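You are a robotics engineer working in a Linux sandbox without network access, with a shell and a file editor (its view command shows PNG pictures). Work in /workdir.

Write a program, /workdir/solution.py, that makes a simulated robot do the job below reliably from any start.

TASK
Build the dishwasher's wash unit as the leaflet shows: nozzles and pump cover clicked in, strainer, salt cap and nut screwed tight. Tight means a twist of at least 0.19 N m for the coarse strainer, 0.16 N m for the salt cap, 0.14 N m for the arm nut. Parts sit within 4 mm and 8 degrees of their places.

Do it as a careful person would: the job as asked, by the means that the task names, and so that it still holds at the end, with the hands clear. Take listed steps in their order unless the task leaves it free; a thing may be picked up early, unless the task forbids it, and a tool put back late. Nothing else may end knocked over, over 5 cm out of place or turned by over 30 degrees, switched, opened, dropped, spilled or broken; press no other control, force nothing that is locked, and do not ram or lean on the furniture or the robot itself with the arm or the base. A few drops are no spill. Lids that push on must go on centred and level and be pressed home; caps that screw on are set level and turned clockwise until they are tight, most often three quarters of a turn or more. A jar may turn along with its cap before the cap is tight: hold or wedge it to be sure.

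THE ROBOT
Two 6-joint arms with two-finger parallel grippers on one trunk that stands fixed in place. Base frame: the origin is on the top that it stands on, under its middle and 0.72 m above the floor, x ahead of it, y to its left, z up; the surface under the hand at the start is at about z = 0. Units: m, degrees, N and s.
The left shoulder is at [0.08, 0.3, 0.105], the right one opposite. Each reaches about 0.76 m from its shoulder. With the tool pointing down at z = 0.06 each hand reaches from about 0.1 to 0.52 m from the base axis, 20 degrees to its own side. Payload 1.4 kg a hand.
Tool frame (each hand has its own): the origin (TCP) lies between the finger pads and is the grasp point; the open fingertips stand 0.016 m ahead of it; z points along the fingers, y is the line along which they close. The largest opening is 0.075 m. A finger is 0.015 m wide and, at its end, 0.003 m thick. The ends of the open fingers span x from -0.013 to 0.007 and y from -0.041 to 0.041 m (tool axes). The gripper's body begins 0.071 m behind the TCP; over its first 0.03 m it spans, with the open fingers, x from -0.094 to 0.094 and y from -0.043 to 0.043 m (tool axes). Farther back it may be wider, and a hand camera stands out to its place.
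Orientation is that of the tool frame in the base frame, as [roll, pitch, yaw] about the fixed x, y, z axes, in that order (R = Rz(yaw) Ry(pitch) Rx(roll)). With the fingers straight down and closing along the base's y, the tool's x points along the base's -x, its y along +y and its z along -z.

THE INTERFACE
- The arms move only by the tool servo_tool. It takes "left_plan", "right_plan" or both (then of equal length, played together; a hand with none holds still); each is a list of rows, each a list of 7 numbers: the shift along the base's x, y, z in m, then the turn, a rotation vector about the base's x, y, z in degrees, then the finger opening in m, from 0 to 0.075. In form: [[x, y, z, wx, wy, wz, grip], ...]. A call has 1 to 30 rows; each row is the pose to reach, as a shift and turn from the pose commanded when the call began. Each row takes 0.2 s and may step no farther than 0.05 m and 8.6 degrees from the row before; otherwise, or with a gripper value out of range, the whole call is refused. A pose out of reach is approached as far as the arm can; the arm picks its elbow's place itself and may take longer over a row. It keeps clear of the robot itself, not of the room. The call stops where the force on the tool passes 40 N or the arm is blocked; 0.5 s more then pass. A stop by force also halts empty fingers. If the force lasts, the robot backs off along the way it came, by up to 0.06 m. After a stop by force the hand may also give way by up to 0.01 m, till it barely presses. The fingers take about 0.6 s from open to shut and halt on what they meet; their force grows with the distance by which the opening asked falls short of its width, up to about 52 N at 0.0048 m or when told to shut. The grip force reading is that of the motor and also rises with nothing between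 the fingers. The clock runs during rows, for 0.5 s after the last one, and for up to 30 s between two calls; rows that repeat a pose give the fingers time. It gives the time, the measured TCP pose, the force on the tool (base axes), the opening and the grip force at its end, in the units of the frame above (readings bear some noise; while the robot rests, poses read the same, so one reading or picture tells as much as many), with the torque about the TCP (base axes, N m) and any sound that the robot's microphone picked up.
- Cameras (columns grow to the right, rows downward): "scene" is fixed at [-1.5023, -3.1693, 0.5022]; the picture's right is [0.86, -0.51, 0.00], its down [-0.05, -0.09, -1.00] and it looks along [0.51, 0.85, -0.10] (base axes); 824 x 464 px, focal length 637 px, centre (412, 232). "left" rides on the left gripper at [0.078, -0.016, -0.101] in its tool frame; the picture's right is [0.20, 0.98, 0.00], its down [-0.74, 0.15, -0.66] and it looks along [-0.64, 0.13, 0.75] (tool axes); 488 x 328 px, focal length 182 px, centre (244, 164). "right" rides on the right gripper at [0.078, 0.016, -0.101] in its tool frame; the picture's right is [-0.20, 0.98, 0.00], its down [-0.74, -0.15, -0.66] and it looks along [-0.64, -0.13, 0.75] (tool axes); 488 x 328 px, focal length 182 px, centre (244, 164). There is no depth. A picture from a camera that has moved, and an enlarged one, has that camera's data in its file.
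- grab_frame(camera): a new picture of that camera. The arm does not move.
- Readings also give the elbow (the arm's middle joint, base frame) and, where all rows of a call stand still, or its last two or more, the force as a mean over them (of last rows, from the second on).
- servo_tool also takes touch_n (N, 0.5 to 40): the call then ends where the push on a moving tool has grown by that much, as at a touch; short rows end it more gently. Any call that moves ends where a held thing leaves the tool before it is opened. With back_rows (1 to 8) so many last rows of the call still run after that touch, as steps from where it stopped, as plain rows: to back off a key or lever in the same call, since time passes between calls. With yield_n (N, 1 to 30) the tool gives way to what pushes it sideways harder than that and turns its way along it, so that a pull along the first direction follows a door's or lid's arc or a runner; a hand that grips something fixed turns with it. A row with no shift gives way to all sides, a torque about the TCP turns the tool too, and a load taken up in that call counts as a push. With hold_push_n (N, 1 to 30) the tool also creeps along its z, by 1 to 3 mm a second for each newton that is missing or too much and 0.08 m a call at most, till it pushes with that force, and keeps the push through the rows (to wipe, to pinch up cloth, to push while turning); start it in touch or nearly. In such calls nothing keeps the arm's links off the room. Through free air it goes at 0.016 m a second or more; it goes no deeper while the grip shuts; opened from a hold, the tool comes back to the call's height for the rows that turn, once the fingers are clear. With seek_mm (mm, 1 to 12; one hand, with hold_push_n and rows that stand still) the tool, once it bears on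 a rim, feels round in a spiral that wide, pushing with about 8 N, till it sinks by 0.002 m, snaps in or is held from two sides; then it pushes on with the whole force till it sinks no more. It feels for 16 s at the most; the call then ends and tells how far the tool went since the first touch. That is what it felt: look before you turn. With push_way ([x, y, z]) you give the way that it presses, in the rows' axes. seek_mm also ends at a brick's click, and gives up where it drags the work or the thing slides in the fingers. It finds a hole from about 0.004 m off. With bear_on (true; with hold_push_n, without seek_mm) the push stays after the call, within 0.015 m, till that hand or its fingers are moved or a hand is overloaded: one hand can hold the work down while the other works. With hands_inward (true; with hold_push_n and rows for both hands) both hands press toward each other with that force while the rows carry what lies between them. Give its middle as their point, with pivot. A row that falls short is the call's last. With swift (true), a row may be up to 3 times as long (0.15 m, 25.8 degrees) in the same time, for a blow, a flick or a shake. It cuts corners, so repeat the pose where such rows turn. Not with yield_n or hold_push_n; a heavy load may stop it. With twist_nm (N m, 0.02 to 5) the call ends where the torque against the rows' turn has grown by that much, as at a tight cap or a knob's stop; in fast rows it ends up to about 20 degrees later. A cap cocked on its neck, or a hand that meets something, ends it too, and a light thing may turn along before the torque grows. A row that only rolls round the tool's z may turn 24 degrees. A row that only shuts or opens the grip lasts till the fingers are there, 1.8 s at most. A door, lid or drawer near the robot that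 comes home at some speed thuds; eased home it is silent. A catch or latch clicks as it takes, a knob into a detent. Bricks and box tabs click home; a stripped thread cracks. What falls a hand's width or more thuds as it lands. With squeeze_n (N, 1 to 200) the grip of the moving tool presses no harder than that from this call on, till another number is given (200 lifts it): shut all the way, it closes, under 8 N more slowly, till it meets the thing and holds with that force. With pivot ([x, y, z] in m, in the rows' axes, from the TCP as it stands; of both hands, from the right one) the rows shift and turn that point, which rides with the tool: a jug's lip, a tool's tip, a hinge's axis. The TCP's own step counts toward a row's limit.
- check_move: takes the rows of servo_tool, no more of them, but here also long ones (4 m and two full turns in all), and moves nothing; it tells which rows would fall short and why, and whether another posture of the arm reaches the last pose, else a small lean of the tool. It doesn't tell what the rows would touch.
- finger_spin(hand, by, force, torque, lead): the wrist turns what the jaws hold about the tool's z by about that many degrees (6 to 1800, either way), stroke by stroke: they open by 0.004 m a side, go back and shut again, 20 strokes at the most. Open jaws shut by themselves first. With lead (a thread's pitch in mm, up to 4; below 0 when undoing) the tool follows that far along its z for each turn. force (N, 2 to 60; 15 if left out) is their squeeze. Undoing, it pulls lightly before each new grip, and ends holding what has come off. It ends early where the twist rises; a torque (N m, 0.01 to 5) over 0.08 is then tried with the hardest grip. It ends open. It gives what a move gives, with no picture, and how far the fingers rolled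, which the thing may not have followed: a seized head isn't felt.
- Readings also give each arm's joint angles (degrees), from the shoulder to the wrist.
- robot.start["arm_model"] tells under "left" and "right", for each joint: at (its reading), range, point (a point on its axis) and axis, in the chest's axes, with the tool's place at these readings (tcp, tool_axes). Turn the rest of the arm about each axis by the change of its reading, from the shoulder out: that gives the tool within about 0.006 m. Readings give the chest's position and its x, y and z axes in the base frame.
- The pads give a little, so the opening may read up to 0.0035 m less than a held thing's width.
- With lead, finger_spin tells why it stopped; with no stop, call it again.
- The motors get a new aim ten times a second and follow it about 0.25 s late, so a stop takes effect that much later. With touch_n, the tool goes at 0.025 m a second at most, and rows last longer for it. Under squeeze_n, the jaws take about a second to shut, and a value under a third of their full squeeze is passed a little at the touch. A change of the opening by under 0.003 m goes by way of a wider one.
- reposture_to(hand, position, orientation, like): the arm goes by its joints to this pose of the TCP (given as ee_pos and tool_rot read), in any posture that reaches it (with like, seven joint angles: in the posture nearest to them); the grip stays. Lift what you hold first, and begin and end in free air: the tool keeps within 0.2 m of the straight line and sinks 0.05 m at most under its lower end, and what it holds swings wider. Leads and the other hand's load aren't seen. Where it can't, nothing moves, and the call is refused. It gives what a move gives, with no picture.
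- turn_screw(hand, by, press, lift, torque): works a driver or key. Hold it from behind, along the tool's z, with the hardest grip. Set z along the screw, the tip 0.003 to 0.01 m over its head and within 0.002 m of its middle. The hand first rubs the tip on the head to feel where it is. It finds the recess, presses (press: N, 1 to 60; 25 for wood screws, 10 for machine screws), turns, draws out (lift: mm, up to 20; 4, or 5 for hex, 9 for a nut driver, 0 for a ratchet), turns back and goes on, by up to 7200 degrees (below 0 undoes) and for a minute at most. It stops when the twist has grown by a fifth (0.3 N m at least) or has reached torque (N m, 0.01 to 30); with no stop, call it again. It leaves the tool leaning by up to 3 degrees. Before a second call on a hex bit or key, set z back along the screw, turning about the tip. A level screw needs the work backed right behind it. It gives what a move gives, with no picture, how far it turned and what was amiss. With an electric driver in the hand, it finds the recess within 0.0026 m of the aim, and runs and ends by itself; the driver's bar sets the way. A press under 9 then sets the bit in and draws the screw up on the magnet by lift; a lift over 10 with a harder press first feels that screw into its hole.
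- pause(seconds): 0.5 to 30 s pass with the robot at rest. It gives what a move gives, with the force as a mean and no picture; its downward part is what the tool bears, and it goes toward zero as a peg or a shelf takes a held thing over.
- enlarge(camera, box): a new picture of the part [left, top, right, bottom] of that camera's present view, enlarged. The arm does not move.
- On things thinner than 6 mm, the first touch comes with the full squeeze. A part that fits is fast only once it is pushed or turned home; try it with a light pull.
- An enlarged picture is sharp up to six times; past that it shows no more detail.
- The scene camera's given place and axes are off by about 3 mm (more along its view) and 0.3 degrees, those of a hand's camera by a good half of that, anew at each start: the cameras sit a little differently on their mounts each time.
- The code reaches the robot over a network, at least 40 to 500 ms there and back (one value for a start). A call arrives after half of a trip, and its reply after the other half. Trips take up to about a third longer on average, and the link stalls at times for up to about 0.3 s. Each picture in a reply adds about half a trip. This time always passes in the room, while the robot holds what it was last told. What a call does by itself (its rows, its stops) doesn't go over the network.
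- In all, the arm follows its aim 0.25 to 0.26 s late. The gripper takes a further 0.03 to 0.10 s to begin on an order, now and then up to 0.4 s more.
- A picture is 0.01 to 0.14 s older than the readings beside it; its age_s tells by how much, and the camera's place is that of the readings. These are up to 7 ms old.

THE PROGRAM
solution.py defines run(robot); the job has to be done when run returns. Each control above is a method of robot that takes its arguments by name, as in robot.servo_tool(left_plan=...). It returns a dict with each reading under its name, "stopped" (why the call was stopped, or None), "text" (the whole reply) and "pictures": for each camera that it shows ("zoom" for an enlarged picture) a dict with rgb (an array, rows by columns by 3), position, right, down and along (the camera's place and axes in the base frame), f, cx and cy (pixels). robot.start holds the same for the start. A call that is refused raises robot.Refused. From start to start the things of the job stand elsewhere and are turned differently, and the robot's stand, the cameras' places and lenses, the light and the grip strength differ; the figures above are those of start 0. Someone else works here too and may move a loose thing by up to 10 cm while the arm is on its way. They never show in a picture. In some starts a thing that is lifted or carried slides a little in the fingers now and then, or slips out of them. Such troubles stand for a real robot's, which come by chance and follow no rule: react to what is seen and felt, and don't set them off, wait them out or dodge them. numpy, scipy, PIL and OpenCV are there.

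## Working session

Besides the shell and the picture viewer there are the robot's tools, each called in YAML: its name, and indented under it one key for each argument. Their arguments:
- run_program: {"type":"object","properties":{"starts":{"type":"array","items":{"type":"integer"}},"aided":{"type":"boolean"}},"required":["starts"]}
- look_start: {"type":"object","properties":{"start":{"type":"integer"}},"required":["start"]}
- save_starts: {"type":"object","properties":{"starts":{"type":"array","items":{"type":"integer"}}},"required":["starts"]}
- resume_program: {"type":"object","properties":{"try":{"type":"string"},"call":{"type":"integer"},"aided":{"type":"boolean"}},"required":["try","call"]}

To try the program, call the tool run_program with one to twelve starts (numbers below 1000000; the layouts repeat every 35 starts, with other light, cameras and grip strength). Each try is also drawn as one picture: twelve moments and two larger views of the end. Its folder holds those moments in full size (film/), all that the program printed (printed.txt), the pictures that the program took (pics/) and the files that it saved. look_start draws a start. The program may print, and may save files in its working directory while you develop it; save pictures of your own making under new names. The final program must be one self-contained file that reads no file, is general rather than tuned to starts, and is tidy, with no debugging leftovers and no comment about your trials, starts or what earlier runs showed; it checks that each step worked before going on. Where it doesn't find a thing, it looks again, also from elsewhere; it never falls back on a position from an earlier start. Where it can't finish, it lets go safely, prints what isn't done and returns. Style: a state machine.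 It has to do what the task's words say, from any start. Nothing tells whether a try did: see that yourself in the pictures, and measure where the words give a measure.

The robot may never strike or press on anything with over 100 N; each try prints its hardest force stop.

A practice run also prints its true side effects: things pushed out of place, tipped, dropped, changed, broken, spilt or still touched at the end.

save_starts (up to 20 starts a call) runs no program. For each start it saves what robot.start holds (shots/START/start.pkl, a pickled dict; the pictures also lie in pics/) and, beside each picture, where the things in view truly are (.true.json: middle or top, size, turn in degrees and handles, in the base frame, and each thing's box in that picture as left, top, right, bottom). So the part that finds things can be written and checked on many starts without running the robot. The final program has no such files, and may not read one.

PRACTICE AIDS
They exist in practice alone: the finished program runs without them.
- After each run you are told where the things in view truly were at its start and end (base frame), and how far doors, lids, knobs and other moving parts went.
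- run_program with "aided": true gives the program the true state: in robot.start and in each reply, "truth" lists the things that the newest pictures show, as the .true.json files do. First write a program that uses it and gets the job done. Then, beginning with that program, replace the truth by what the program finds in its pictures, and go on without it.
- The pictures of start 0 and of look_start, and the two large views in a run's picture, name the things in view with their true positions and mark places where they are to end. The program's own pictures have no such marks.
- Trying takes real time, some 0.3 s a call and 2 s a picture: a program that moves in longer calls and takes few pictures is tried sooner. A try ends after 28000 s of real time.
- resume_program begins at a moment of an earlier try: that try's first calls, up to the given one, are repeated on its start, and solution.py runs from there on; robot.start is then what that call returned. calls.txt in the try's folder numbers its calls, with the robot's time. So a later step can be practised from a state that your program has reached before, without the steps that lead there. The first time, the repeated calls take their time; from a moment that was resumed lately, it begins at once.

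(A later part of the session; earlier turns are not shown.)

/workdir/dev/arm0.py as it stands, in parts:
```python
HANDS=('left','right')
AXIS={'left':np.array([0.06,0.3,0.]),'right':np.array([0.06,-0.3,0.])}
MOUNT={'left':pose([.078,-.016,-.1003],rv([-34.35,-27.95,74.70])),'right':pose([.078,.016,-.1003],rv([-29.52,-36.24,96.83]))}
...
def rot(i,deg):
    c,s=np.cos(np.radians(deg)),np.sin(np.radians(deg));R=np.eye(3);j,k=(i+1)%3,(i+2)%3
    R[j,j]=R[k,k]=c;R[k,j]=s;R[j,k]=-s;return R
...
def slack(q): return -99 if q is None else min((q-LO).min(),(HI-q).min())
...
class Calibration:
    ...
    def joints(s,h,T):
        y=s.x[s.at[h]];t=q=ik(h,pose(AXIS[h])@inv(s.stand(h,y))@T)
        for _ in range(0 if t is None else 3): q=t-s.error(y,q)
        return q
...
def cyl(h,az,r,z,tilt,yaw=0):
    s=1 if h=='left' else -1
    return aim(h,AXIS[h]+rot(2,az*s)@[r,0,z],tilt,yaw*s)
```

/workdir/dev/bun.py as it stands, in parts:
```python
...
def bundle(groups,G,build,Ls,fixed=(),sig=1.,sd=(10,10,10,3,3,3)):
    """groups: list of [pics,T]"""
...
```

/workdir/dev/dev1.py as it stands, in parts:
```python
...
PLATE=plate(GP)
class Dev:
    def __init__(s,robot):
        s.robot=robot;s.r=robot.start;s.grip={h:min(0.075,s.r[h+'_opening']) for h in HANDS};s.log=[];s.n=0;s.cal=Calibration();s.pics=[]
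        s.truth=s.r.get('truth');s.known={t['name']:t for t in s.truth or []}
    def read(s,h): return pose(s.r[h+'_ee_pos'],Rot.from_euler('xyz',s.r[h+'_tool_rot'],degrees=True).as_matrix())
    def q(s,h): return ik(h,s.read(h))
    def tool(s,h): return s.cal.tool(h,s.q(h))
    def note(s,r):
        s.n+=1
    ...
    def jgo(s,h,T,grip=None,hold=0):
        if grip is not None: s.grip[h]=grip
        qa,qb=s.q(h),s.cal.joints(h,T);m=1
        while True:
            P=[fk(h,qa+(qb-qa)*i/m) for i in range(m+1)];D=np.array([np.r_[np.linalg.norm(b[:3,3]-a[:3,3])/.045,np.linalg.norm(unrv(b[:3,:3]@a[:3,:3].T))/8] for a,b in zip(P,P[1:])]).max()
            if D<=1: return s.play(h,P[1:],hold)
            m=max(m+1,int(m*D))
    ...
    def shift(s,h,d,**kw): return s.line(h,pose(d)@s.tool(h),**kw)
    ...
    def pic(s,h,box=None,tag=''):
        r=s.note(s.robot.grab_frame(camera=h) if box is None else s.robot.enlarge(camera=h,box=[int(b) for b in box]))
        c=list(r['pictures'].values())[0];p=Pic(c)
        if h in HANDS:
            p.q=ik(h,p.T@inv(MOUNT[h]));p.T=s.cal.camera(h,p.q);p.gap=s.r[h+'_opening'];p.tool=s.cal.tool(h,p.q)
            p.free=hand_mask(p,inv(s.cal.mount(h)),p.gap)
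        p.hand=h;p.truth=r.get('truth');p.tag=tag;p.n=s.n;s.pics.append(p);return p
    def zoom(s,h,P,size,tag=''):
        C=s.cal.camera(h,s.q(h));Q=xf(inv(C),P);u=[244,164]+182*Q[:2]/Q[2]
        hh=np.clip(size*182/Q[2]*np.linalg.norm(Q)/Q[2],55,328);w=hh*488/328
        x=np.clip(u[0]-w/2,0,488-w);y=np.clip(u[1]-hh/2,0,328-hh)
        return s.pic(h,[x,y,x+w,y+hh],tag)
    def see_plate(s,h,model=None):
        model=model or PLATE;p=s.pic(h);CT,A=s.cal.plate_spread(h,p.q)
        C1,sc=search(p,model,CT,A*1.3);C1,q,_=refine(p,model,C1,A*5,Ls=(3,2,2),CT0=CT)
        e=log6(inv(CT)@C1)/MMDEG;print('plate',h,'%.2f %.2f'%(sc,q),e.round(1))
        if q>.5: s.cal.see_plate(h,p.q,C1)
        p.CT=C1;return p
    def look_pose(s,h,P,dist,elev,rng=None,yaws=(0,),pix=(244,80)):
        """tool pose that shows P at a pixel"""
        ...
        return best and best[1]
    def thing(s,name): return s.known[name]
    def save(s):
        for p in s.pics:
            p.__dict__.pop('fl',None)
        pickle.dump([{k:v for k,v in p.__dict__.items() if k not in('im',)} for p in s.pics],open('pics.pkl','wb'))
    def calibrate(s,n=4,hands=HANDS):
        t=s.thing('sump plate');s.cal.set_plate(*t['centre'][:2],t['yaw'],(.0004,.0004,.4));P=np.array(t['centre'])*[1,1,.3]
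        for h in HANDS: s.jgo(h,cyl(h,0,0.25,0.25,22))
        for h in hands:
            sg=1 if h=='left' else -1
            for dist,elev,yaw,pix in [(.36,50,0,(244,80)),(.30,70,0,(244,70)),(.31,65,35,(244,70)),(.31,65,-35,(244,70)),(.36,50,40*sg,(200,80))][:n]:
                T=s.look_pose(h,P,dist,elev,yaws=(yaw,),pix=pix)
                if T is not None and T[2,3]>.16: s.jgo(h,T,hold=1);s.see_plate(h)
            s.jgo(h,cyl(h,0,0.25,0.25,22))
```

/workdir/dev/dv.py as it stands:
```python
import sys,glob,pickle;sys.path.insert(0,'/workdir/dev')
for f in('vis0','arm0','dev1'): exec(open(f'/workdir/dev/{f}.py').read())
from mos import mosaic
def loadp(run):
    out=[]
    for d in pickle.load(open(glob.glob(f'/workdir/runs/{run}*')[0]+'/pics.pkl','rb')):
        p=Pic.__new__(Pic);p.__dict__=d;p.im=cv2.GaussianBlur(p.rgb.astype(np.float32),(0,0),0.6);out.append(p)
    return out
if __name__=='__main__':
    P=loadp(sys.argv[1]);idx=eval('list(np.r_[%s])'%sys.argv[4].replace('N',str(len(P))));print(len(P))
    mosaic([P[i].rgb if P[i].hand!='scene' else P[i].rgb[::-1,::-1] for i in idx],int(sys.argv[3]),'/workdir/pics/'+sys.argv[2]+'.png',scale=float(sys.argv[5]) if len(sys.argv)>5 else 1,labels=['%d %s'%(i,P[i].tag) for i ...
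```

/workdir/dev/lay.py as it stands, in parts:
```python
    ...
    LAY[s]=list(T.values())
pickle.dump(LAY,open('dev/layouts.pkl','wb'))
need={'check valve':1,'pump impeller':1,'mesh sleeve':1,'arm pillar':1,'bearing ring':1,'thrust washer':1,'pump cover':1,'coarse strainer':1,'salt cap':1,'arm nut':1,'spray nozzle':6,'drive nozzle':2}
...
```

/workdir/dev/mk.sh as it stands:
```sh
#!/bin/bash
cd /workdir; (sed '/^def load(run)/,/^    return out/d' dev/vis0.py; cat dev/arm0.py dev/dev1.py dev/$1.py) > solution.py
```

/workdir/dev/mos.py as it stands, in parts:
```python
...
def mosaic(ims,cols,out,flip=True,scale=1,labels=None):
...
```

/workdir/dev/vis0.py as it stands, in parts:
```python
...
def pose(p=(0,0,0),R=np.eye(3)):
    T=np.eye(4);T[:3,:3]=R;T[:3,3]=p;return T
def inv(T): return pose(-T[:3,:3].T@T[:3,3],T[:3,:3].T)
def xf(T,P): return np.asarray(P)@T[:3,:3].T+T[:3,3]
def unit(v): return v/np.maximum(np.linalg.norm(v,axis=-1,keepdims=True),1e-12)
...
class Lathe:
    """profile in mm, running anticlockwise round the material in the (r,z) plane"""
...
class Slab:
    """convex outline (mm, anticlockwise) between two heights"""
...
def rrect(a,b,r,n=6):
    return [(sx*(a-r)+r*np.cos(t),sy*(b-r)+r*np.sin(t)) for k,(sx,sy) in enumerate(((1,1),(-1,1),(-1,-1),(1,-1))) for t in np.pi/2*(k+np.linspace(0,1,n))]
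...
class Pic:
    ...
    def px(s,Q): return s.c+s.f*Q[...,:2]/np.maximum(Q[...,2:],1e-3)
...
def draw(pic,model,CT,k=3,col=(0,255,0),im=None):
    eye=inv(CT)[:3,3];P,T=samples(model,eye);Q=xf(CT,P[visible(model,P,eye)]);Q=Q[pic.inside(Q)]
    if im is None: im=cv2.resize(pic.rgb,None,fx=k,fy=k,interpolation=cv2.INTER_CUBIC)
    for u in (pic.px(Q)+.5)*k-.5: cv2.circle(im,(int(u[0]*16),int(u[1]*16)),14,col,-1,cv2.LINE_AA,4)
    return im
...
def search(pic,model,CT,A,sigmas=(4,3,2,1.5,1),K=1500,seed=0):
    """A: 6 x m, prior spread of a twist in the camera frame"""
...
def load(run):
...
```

View /workdir/pics/a.png

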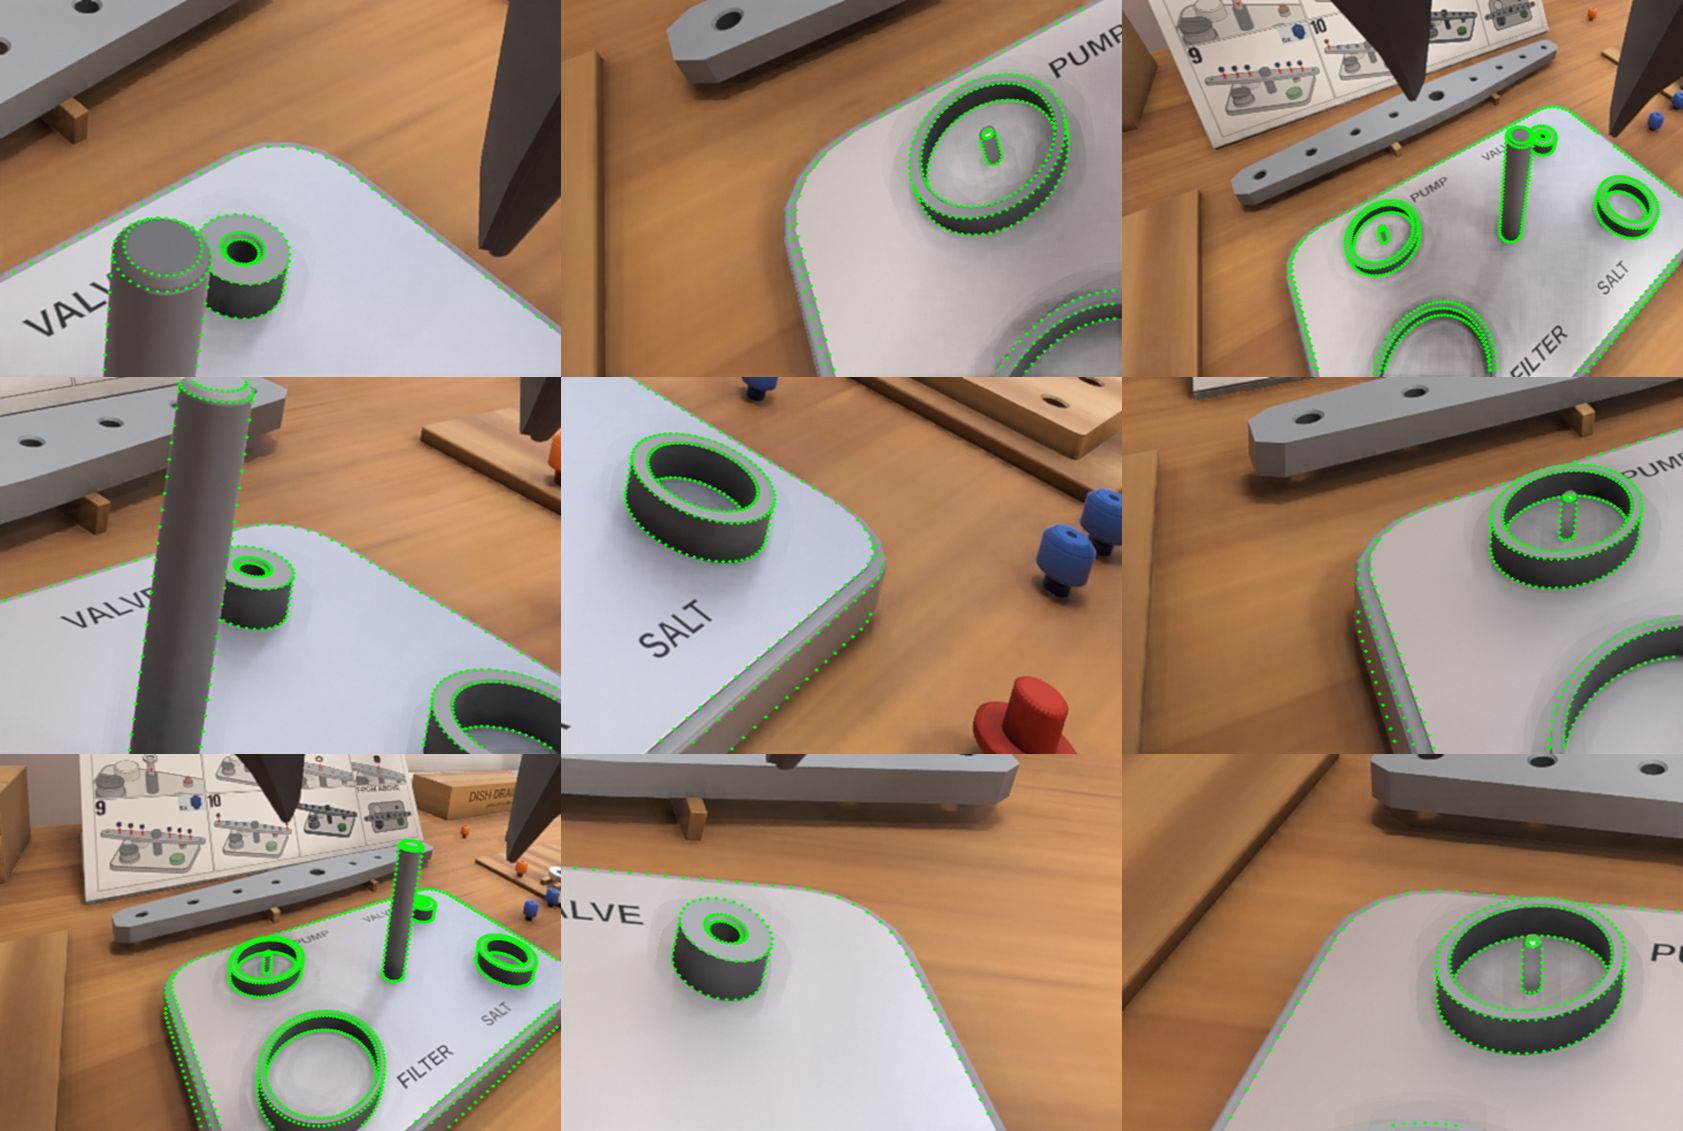

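```bash
cd /workdir && cat > dev/p4.py <<'E'
from bun import *
G=dict(H=22.3,fx=-82,fy=-40,fo=31.65,fi=28.5,fh=9.9,px=-75,py=48,po=23.85,pi=20.5,ph=10.1,vx=75,vy=48,vo=12,vi=4.3,vh=12.7,sx=82,sy=-40,so=22,si=17,sh=13.1,r=7.9,top=123,a1=131,b1=84.3,cri=22,nr=2.45,nh=14,tc=1.7,vc=1.2,a=134.5,b=87.5,cr=25,z0=1,z1=20,ox=0,oy=0)
def plate(g):
    H=g['H'];ring=lambda k,n:Lathe([(g[k+'o'],H),(g[k+'o'],H+g[k+'h']),(g[k+'i'],H+g[k+'h']),(g[k+'i'],H)],(g[k+'x'],g[k+'y']),n)
    per=[2]*4+[40]+[2]*4+[30]+[2]*4+[40]+[2]*4+[30];vt=H+g['vh'];o=[g['ox'],g['oy']]
    return [Slab(np.array(rrect(g['a'],g['b'],g['cr'],5))+o,g['z0'],g['z1'],per=per),Slab(np.array(rrect(g['a1'],g['b1'],g['cri'],5))+o,g['z1'],H,per=per,levels=[H]),ring('f',90),ring('p',72),ring('s',64),
      Lathe([(g['vo'],H),(g['vo'],vt),(g['vi']+g['vc'],vt),(g['vi'],vt-g['vc']),(g['vi'],H)],(g['vx'],g['vy']),32),
      Lathe([(g['nr'],H),(g['nr'],H+g['nh']-1),(g['nr']-1,H+g['nh']),(0,H+g['nh'])],(g['px'],g['py']),12,skip=(1,)),
      Lathe([(g['r'],H),(g['r'],g['top']-g['tc']),(g['r']-g['tc'],g['top']),(0,g['top'])],n=32)]
P=loadp('013');groups=[]
for a in(10,21,32):
    for p in P[a:a+11]: p.T=np.eye(4)
    T=P[a].CT.copy();T[:3,3]/=1.008;T=T@pose([0,0,-.0025]);groups.append([P[a+1:a+11],T])
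bundle(groups,G,plate,(8,8,6,4,3),fixed=list(G))
bundle(groups,G,plate,(3,3,3,2,2,2,2),fixed=('top','fx','sx'))
ims=[draw(P[i],plate(G),groups[(i-10)//11][1],k=2)[100:500,100:700] for i in(17,19,29,30,39,22)]
mosaic(ims,3,'pics/a.png',scale=.9)
E
python dev/p4.py
```

```text
[0.72 0.7  0.64] {'H': 22.3, 'fx': -82.0, 'fy': -40.0, 'fo': 31.65, 'fi': 28.5, 'fh': 9.9, 'px': -75.0, 'py': 48.0, 'po': 23.85, 'pi': 20.5, 'ph': 10.1, 'vx': 75.0, 'vy': 48.0, 'vo': 12.0, 'vi': 4.3, 'vh': 12.7, 'sx': 82.0, 'sy': -40.0, 'so': 22.0, 'si': 17.0, 'sh': 13.1, 'r': 7.9, 'top': 123.0, 'a1': 131.0, 'b1': 84.3, 'cri': 22.0, 'nr': 2.45, 'nh': 14.0, 'tc': 1.7, 'vc': 1.2, 'a': 134.5, 'b': 87.5, 'cr': 25.0, 'z0': 1.0, 'z1': 20.0, 'ox': 0.0, 'oy': 0.0}
[0.81 0.77 0.72] {'H': 22.43, 'fx': -82.0, 'fy': -39.6, 'fo': 31.63, 'fi': 28.39, 'fh': 10.34, 'px': -74.89, 'py': 48.03, 'po': 23.79, 'pi': 20.48, 'ph': 10.23, 'vx': 74.9, 'vy': 47.83, 'vo': 11.98, 'vi': 4.32, 'vh': 12.68, 'sx': 82.0, 'sy': -39.97, 'so': 21.99, 'si': 16.97, 'sh': 13.22, 'r': 7.9, 'top': 123.0, 'a1': 130.64, 'b1': 84.15, 'cri': 22.74, 'nr': 2.44, 'nh': 14.11, 'tc': 1.74, 'vc': 1.21, 'a': 134.62, 'b': 87.71, 'cr': 24.82, 'z0': 4.44, 'z1': 20.01, 'ox': 0.04, 'oy': 0.02}
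```

View /workdir/pics/a.png

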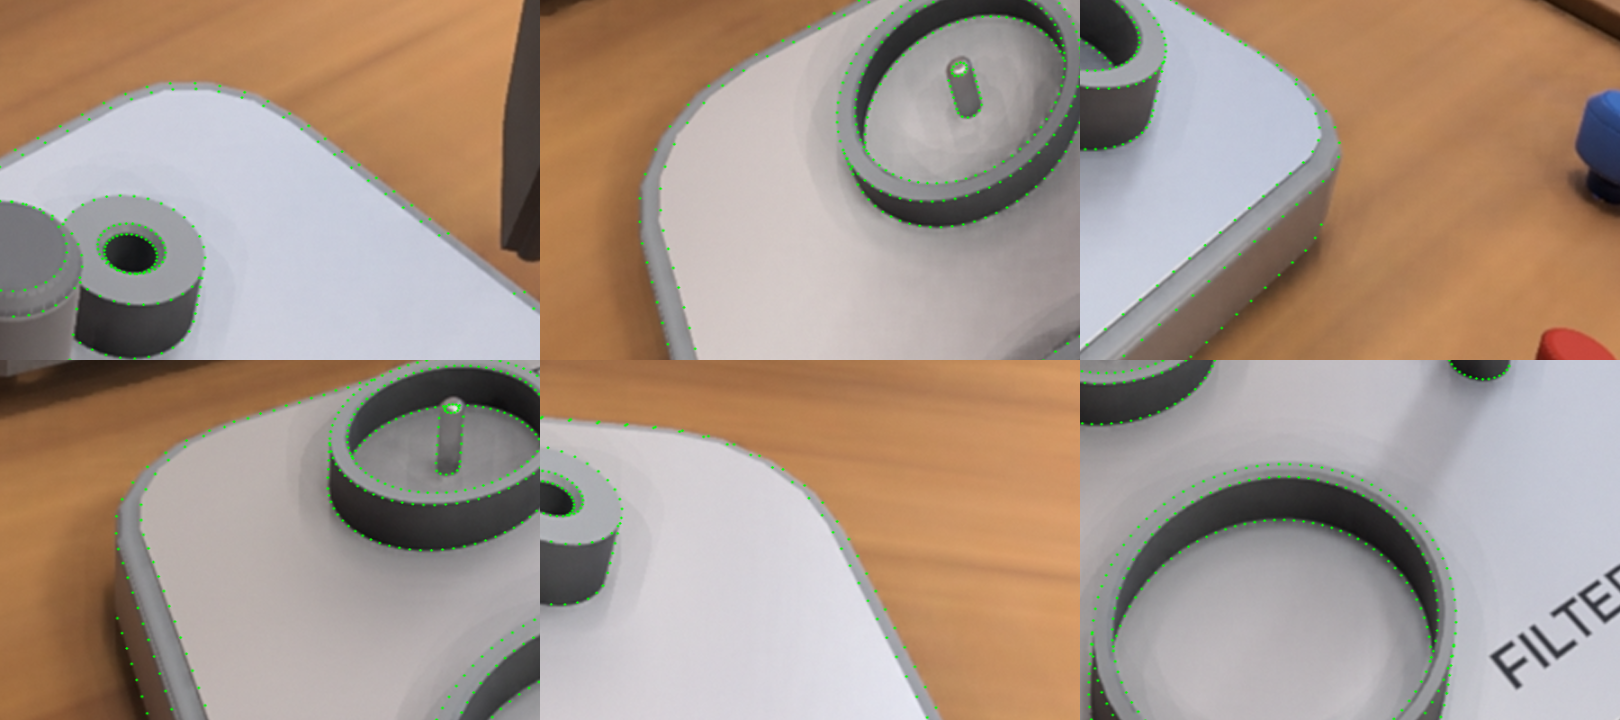

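```bash
cd /workdir && python - <<'E'
import re
s=open('dev/dev1.py').read()
a=s.index('GP=dict');b=s.index('class Dev')
s=s[:a]+'''SEAT={'filter':(-82,-40),'pump':(-75,48),'valve':(75,48),'salt':(82,-40)};DECK=22.4
PER=[1]*4+[36]+[1]*4+[24]+[1]*4+[36]+[1]*4+[24]
BODY=[Slab(rrect(134.7,87.7,25,5),0,20,per=PER,levels=[20]),Slab(rrect(130.8,84.2,22.7,5),20,DECK,per=PER,levels=[DECK])]
SEATS={'filter':[Lathe([(31.6,DECK),(31.6,33),(29.6,33),(28.4,31.8),(28.4,DECK)],SEAT['filter'],56,skip=(2,))],
 'pump':[Lathe([(23.8,DECK),(23.8,32.6),(20.5,32.6),(20.5,DECK)],SEAT['pump'],44),Lathe([(2.45,DECK),(2.45,36),(0,37)],SEAT['pump'],8,skip=(1,))],
 'valve':[Lathe([(12,DECK),(12,35.1),(5.5,35.1),(4.3,33.9),(4.3,DECK)],SEAT['valve'],24,skip=(2,))],
 'salt':[Lathe([(22,DECK),(22,35.6),(17,35.6),(17,DECK)],SEAT['salt'],40)],
 'spindle':[Lathe([(7.9,DECK),(7.9,121.3),(6.2,123),(0,123)],n=16)]}
PLATE=BODY+[m for v in SEATS.values() for m in v]
'''+s[b:]
s=s.replace("    def thing(s,name): return s.known[name]","""    def thing(s,name): return s.known[name]
    def layout(s):
        c=s.thing('sump plate')['centre'];T=min(LAY.values(),key=lambda T:np.linalg.norm(np.array(T[0][1])-c))
        return [dict(name=n,centre=np.array(c),yaw=y,tilt=t) for n,c,y,t in T]""")
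open('dev/dev1.py','w').write(s)
import pickle
L=pickle.load(open('dev/layouts.pkl','rb'))
open('dev/laytxt.py','w').write('LAY='+repr({k:[(t['name'],t['centre'],t['yaw'],t['tilt']) for t in sorted(T,key=lambda t:t['name']!='sump plate')] for k,T in L.items()})+'\n')
import numpy as np
for k,T in L.items():
    til=[t['name'] for t in T if t['tilt']>3];r=[min(np.hypot(t['centre'][0]-.06,t['centre'][1]-y) for y in(.3,-.3)) for t in T if t['size'][0]<.06]
    P=[t for t in T if t['name']=='sump plate'][0]
    print(k,P['centre'][:2],P['yaw'],til,'%.2f %.2f'%(min(r),max(r)))
E
sed -i 's#cat dev/arm0.py#cat dev/laytxt.py dev/arm0.py#' dev/mk.sh
```

```text
0 [0.338, 0.007] -87.0 ['pump impeller'] 0.10 0.51
1 [0.248, -0.18] 92.0 ['arm pillar', 'spray nozzle'] 0.18 0.53
2 [0.235, 0.007] -156.0 ['arm nut'] 0.14 0.53
3 [0.34, 0.17] -90.0 ['salt cap', 'spray nozzle', 'spray nozzle', 'pump impeller', 'spray nozzle'] 0.16 0.55
4 [0.339, 0.062] -90.0 ['coarse strainer', 'drive nozzle'] 0.18 0.54
5 [0.292, -0.129] 89.0 [] 0.16 0.51
6 [0.243, 0.108] 19.0 ['arm pillar', 'coarse strainer', 'spray nozzle'] 0.11 0.55
7 [0.268, 0.069] -25.0 ['salt cap'] 0.19 0.52
8 [0.215, -0.044] -169.0 ['salt cap'] 0.14 0.52
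9 [0.299, 0.052] -4.0 ['mesh sleeve', 'arm pillar', 'salt cap'] 0.16 0.53
10 [0.307, 0.181] 175.0 ['pump cover'] 0.14 0.59
11 [0.28, -0.041] -91.0 [] 0.11 0.47
12 [0.255, -0.147] -89.0 ['pump cover', 'spray nozzle'] 0.15 0.43
13 [0.332, -0.127] -95.0 [] 0.18 0.58
14 [0.319, 0.19] 87.0 [] 0.09 0.56
15 [0.268, -0.154] -58.0 ['mesh sleeve', 'drive nozzle'] 0.16 0.51
16 [0.292, -0.023] 124.0 ['pump cover', 'spray nozzle', 'drive nozzle'] 0.14 0.52
17 [0.297, 0.08] -87.0 ['spray nozzle'] 0.09 0.52
18 [0.244, -0.006] -24.0 ['mesh sleeve', 'salt cap', 'spray nozzle', 'pump impeller'] 0.16 0.49
19 [0.218, -0.055] 174.0 ['drive nozzle'] 0.13 0.53
20 [0.31, -0.13] -88.0 ['mesh sleeve'] 0.12 0.53
21 [0.292, -0.065] 178.0 ['mesh sleeve', 'arm nut'] 0.19 0.51
22 [0.347, 0.009] -88.0 ['spray nozzle', 'drive nozzle'] 0.15 0.44
23 [0.31, 0.186] -90.0 ['spray nozzle'] 0.19 0.58
24 [0.222, -0.109] 86.0 ['arm pillar', 'pump cover', 'arm nut'] 0.16 0.52
25 [0.226, 0.06] 167.0 ['arm nut', 'spray nozzle'] 0.14 0.44
26 [0.343, 0.065] -87.0 ['pump cover'] 0.11 0.53
27 [0.271, 0.007] -56.0 ['mesh sleeve', 'salt cap'] 0.18 0.49
28 [0.328, -0.014] -93.0 ['arm nut'] 0.21 0.49
29 [0.34, -0.13] -90.0 ['spray nozzle'] 0.14 0.56
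30 [0.293, -0.106] 76.0 [] 0.12 0.50
31 [0.269, -0.114] 85.0 ['pump cover', 'spray nozzle'] 0.16 0.58
32 [0.34, -0.08] -90.0 ['arm pillar', 'arm nut', 'drive nozzle', 'spray nozzle'] 0.12 0.50
33 [0.351, -0.149] -91.0 ['pump cover', 'coarse strainer', 'salt cap'] 0.17 0.52
34 [0.207, -0.087] -8.0 ['pump impeller', 'spray nozzle'] 0.15 0.52
```

```bash
cd /workdir && cat > dev/e6.py <<'E'
SZ={'check valve':.03,'pump impeller':.036,'mesh sleeve':.06,'arm pillar':.062,'bearing ring':.033,'thrust washer':.031,'pump cover':.058,'coarse strainer':.07,'salt cap':.052,'arm nut':.035,'spray nozzle':.022,'drive nozzle':.022}
def run(robot):
  d=Dev(robot)
  try:
    d.calibrate(4);L=d.layout()
    for n,sz in SZ.items():
        near=lambda t:min((abs(np.linalg.norm((t['centre']-AXIS[h])[:2])-.36),h) for h in HANDS)
        t=min([t for t in L if t['name']==n],key=near);h=near(t)[1];P=t['centre']
        for dist,elev in((.33,20),(.26,42),(.23,70)):
            T=None
            for pix in((244,60),(110,140),(380,140),(244,130)):
                for yaw in(0,-40,40):
                    A=d.look_pose(h,P,dist,elev,yaws=(yaw,),pix=pix)
                    if A is None or abs(A[1,3])>.5 or A[0,3]<.14 or (np.linalg.norm(A[:2,3]-d.cal.x[60:62])<.16 and A[2,3]<.16): continue
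                    C=(A@MOUNT[h])[:3,3];e=abs(np.degrees(np.arcsin(unit(C-P)[2]))-elev)+abs(yaw)*.05
                    if T is None or e<T[0]: T=e,A
            if T is None: continue
            A=T[1];B=A.copy();B[2,3]=max(B[2,3],.17)
            if d.tool(h)[2,3]<.15: d.shift(h,[0,0,.16-d.tool(h)[2,3]]) if slack(d.cal.joints(h,pose([0,0,.16-d.tool(h)[2,3]])@d.tool(h)))>0 else 0
            d.jgo(h,A,hold=1);p=d.zoom(h,P,sz*1.5,n);p.thing=t
        d.jgo(h,cyl(h,0,0.25,0.25,22))
    t=[t for t in L if t['name']=='wash arm'][0];h='right';A=pose(t['centre'],rot(2,t['yaw']))
    for dist,elev,yaw in((.3,60,0),(.36,35,0),(.32,50,30)):
        T=d.look_pose(h,t['centre'],dist,elev,yaws=(yaw,))
        if T is None: continue
        T[2,3]=max(T[2,3],.16);d.jgo(h,T,hold=1);p=d.pic(h,tag='arm');p.thing=t
        for x in(-.14,-.07,0,.07,.14): d.zoom(h,xf(A,[x,0,0]),.08,'arm')
  finally: d.save()
E
dev/mk.sh e6
```

```text
(no output)
```

run_program:
  starts: [11]
  aided: true

```text
start 11: the program ran to its end; ended at 202 s after 130 calls; force stops 0; side effects: none; picture: runs/014_start11/film.png
truly, at the start (base frame, m): sump plate middle [0.28, -0.041, 0.062], turned -91.0 degrees; check valve middle [0.311, 0.364, 0.023], turned 161.0 degrees; mesh sleeve middle [0.242, 0.323, 0.028], turned 152.0 degrees; arm pillar middle [0.532, 0.266, 0.031], turned 56.0 degrees; bearing ring middle [0.35, -0.29, 0.02], turned -90.0 degrees; wash arm middle [0.445, -0.03, 0.019], turned -90.0 degrees; thrust washer middle [0.35, -0.38, 0.018], turned -90.0 degrees; pump cover middle [0.125, 0.079, 0.017], turned 41.0 degrees; coarse strainer middle [0.433, 0.364, 0.038], turned -177.0 degrees; salt cap middle [0.381, 0.281, 0.019], turned 147.0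 degrees; arm nut middle [0.138, -0.386, 0.011], turned 88.0 degrees; drive nozzle middle [0.467, -0.295, 0.011], turned 9.0 degrees; spray nozzle middle [0.321, -0.481, 0.011], turned -30.0 degrees; spray nozzle middle [0.516, -0.341, 0.011], turned -54.0 degrees; sump board middle [0.339, 0.276, 0.012], turned -88.0 degrees; nozzle board middle [0.33, -0.335, 0.01], turned -90.0 degrees
truly, at the end (base frame, m): sump plate middle [0.28, -0.041, 0.062], turned -91.0 degrees; check valve middle [0.311, 0.364, 0.023], turned 161.0 degrees; pump impeller middle [0.119, 0.193, 0.014], turned 148.0 degrees; mesh sleeve middle [0.242, 0.323, 0.028], turned 152.0 degrees; arm pillar middle [0.532, 0.266, 0.031], turned 56.0 degrees; bearing ring middle [0.35, -0.29, 0.02], turned -90.0 degrees; wash arm middle [0.445, -0.03, 0.019], turned -90.0 degrees; thrust washer middle [0.35, -0.38, 0.018], turned -90.0 degrees; pump cover middle [0.125, 0.079, 0.017], turned 41.0 degrees; salt cap middle [0.381, 0.281, 0.019], turned 147.0 degrees; arm nut middle [0.138, -0.386, 0.011], turned 88.0 degrees; spray nozzle middle [0.24, -0.315, 0.023], turned -135.0 degrees; spray nozzle middle [0.159, -0.049, 0.011], turned 43.0 degrees; spray nozzle middle [0.149, -0.152, 0.011], turned 19.0 degrees; drive nozzle middle [0.263, -0.2, 0.011], turned -89.0 degrees; arm rest middle [0.445, -0.03, 0.006], turned -90.0 degrees
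plate left 0.75 0.76 [10.9  5.5  2.8  1.2 -1.1  0.6]
plate left 0.77 0.80 [-0.2 -0.1 -2.5 -0.1  0.1 -0.1]
plate left 0.78 0.78 [ 0.2  0.7  1.2  0.2  0.2 -0.1]
plate left 0.74 0.73 [ 0.5 -0.6 -0.9  0.  -0.3 -0. ]
plate right 0.68 0.81 [ 16.3  -9.1 -13.3  -3.8  -1.2  -1.3]
plate right 0.70 0.72 [-0.5  0.1 -1.1 -0.2 -0.1 -0.2]
plate right 0.66 0.68 [-0.5 -1.2 -0.2 -0.   0.1 -0. ]
plate right 0.75 0.75 [-0.1 -0.4  0.5  0.1  0.1  0.1]
 # 54 None ["right hand out of reach, approached as far as the arm can: row 6 (row 6: the arm would meet the robot's body; short by 0.028 m and 2.0 degrees)"]
 # 63 None ["right hand out of reach, approached as far as the arm can: row 6 (row 6: the arm would meet the robot's body; short by 0.027 m and 3.0 degrees)"]
 # 82 None ["left hand out of reach, approached as far as the arm can: row 5 (row 5: the arm would meet the robot's body; short by 0.022 m and 2.0 degrees)"]
```

```bash
cd /workdir && cat > dev/t.py <<'E'
from dv import *
P=[p for p in loadp('014') if p.tag and p.tag!='arm']
ims=[]
for p in P:
    # re-centre as a virtual camera looking straight at the thing, upright
    c=p.thing['centre'];e=p.T[:3,3];z=unit(c-e);x=unit(np.cross(z,UP));y=np.cross(z,x);D=np.linalg.norm(c-e)
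    sz={'check valve':.03,'pump impeller':.036,'mesh sleeve':.06,'arm pillar':.062,'bearing ring':.033,'thrust washer':.031,'pump cover':.058,'coarse strainer':.07,'salt cap':.052,'arm nut':.035}.get(p.tag,.022)
    a,b=np.meshgrid(np.linspace(-1,1,280),np.linspace(-1,1,280));X=c+(a[...,None]*x+b[...,None]*y)*sz*.75
    u=p.px(xf(inv(p.T),X)).astype(np.float32);ims.append(cv2.remap((255*(p.rgb/255.)**.75).astype(np.uint8),u[...,0],u[...,1],cv2.INTER_CUBIC))
mosaic(ims,6,'pics/a.png',flip=False,labels=['%d %s %.0f'%(i,p.tag,np.degrees(np.arcsin(unit(p.T[:3,3]-p.thing['centre'])[2]))) for i,p in enumerate(P)])
E
python dev/t.py
```

```text
(no output)
```

View /workdir/pics/a.png

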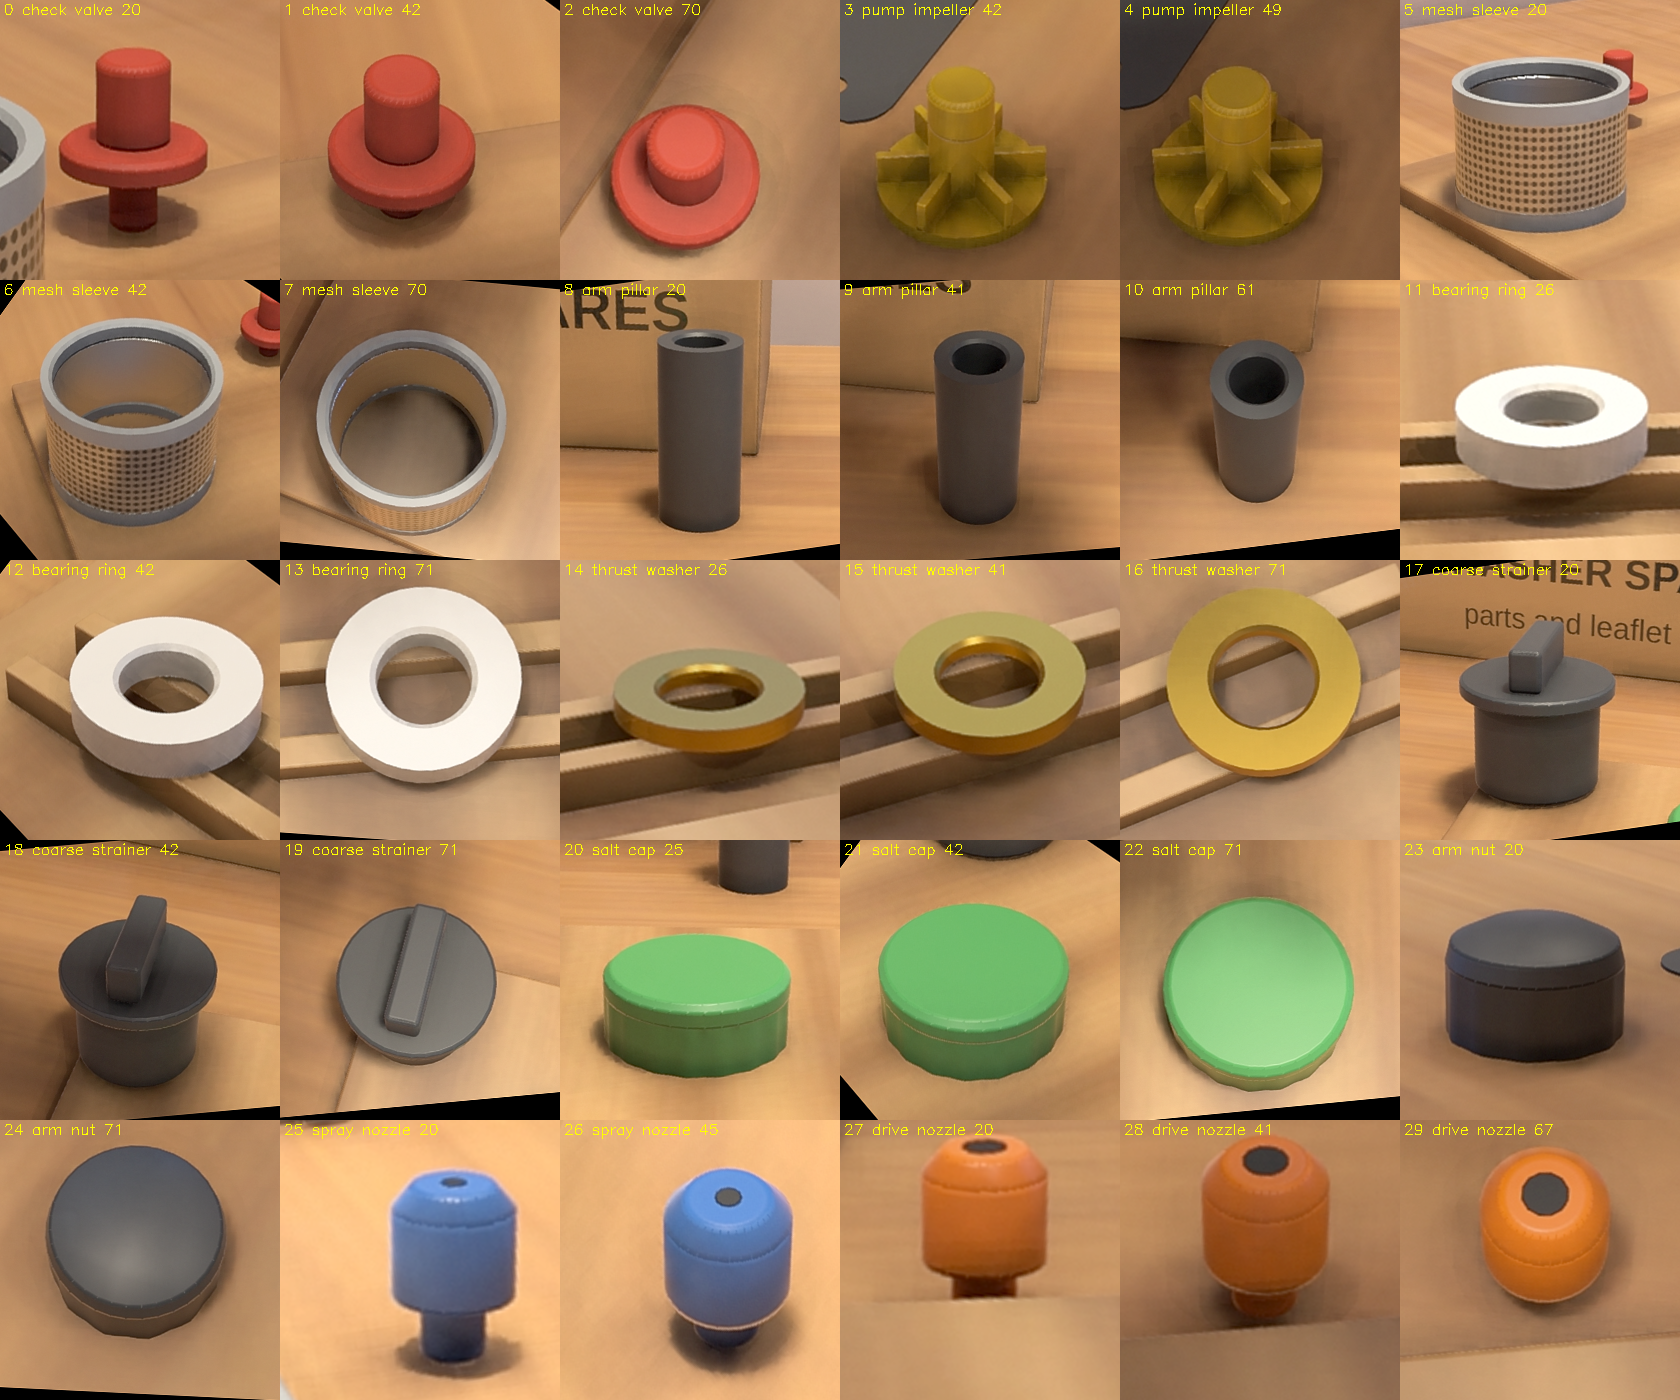

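```bash
cd /workdir && cat > dev/p5.py <<'E'
from bun import *
P=[p for p in loadp('014') if p.tag and p.tag!='arm']
def box(a,b): return [(a,b),(-a,b),(-a,-b),(a,-b)]
D={
'check valve':(29,dict(R=12,rs=3.9,z1=12,z2=16,rk=6,h=29,c=1),lambda g:[Lathe([(0,0),(g['rs'],0),(g['rs'],g['z1']),(g['R'],g['z1']),(g['R'],g['z2']),(g['rk'],g['z2']),(g['rk'],g['h']-g['c']),(g['rk']-g['c'],g['h']),(0,g['h'])])],('R',)),
'pump impeller':(27,dict(R=16.6,z1=3,rk=6.3,h=27,c=1,zv=11),lambda g:[Lathe([(0,0),(g['R'],0),(g['R'],g['z1']),(0,g['z1'])],skip=(2,)),Lathe([(g['rk'],g['zv']),(g['rk'],g['h']-g['c']),(g['rk']-g['c'],g['h']),(0,g['h'])],skip=(0,))],('R','z1','zv')),
'mesh sleeve':(40,dict(R=27.5,z1=4,z2=35.5,ri=24.3,rb=27.3,h=40,c=1),lambda g:[Lathe([(g['ri'],0),(g['rb'],0),(g['rb'],g['z1']),(g['R'],g['z2']),(g['R'],g['h']),(g['ri']+g['c'],g['h']),(g['ri'],g['h']-g['c']),(g['ri'],0)],n=60)],('R',)),
'arm pillar':(62,dict(R=13.5,ri=8.5,h=62,c=1.2),lambda g:[Lathe([(g['ri'],0),(g['R'],0),(g['R'],g['h']),(g['ri']+g['c'],g['h']),(g['ri'],g['h']-g['c']),(g['ri'],0)])],('h',)),
'bearing ring':(8,dict(R=16.5,ri=8.4,h=8,c=1),lambda g:[Lathe([(g['ri'],0),(g['R'],0),(g['R'],g['h']),(g['ri']+g['c'],g['h']),(g['ri'],g['h']-g['c']),(g['ri'],0)])],('R',)),
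'thrust washer':(4,dict(R=15.5,ri=8.5,h=4,c=.7),lambda g:[Lathe([(g['ri'],0),(g['R'],0),(g['R'],g['h']),(g['ri']+g['c'],g['h']),(g['ri'],g['h']-g['c']),(g['ri'],0)])],('R',)),
'coarse strainer':(59,dict(R=29,rs=23.4,z1=40,z2=45,a=25,b=6,h=59,y=0),lambda g:[Lathe([(0,0),(g['rs'],0),(g['rs'],g['z1']),(g['R'],g['z1']),(g['R'],g['z2']),(0,g['z2'])],n=60),Slab(np.array(box(g['a'],g['b']))@rot(2,-g['y'])[:2,:2],g['z2'],g['h'],per=[20,5,20,5])],('R',)),
'salt cap':(21,dict(R=26,rb=25.7,h=21,c=1.5),lambda g:[Lathe([(0,0),(g['rb'],0),(g['R'],g['h']-g['c']),(g['R']-g['c'],g['h']),(0,g['h'])],n=60)],('R',)),
'arm nut':(21,dict(R=16.7,z1=15,z2=19,r2=15.5,r3=7,h=21),lambda g:[Lathe([(0,0),(g['R'],0),(g['R'],g['z1']),(g['r2'],g['z2']),(g['r3'],g['h']),(0,g['h'])],skip=(4,))],('R',)),
'spray nozzle':(22,dict(R=7.5,rs=3.8,z1=7.5,z2=18.5,rt=4.7,h=22,rd=1.5),lambda g:[Lathe([(0,0),(g['rs'],0),(g['rs'],g['z1']),(g['R'],g['z1']),(g['R'],g['z2']),(g['rt'],g['h']),(g['rd'],g['h']),(0,g['h'])],n=30)],('R',)),
}
D['drive nozzle']=(22,dict(D['spray nozzle'][1],rd=2.6),*D['spray nozzle'][2:])
ims=[]
for n,(H,G,build,fx) in D.items():
    groups=[]
    for p in P:
        if p.tag!=n: continue
        t=p.thing;T=pose(t['centre']-[0,0,H/2000],rot(2,t['yaw']));A=np.zeros((6,3));A[:3]=np.eye(3)*.002
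        CT,sc=search(p,build(G),inv(p.T)@T,A,sigmas=(6,4,2,1.5));groups.append([[p],p.T@CT])
    print(n,end=' ');bundle(groups,G,build,(6,6,5,4,4,3,3,3),fixed=fx,sig=.3,sd=(3,3,3,.1,.1,.1))
    for (p,),T in groups[:2]:
        im=draw(p,build(G),inv(p.T)@T,k=2);Q=xf(inv(p.T)@T,[0,0,H/2000]);u=p.px(Q)*2;r=int(max(H,2*G['R'])/1000*p.f/Q[2]*1.7)
        ims.append(cv2.resize(cv2.getRectSubPix(im,(2*r,2*r),tuple(map(float,u))),(280,280),interpolation=cv2.INTER_AREA))
mosaic(ims,6,'pics/a.png')
E
python dev/p5.py
```

```text
check valve [0.6  0.54 0.81] {'R': 12.0, 'rs': 3.84, 'z1': 12.01, 'z2': 15.08, 'rk': 5.88, 'h': 29.02, 'c': -0.0}
pump impeller [0.59 0.64] {'R': 16.6, 'z1': 3.0, 'rk': 6.51, 'h': 26.75, 'c': 1.18, 'zv': 11.0}
mesh sleeve [0.8  0.73 0.74] {'R': 27.5, 'z1': 5.76, 'z2': 33.22, 'ri': 24.11, 'rb': 27.39, 'h': 39.69, 'c': 1.03}
arm pillar [0.89 0.76 0.78] {'R': 13.79, 'ri': 8.29, 'h': 62.0, 'c': 1.0}
bearing ring [0.88 0.86 0.81] {'R': 16.5, 'ri': 8.2, 'h': 7.69, 'c': 0.95}
thrust washer [0.82 0.69 0.83] {'R': 15.5, 'ri': 8.26, 'h': 3.56, 'c': 0.7}
coarse strainer [0.59 0.44 0.62] {'R': 29.0, 'rs': 23.65, 'z1': 38.41, 'z2': 42.65, 'a': 24.3, 'b': 5.56, 'h': 58.17, 'y': 0.69}
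salt cap [0.69 0.71 0.77] {'R': 26.0, 'rb': 25.85, 'h': 21.02, 'c': 2.1}
arm nut [0.82 0.66] {'R': 16.7, 'z1': 14.1, 'z2': 17.81, 'r2': 15.54, 'r3': 7.25, 'h': 21.69}
spray nozzle [0.85 0.77] {'R': 7.5, 'rs': 3.72, 'z1': 7.38, 'z2': 18.6, 'rt': 4.95, 'h': 21.83, 'rd': 1.6}
drive nozzle [0.7  0.65 0.7 ] {'R': 7.5, 'rs': 3.79, 'z1': 7.51, 'z2': 18.59, 'rt': 4.99, 'h': 21.96, 'rd': 2.73}
```

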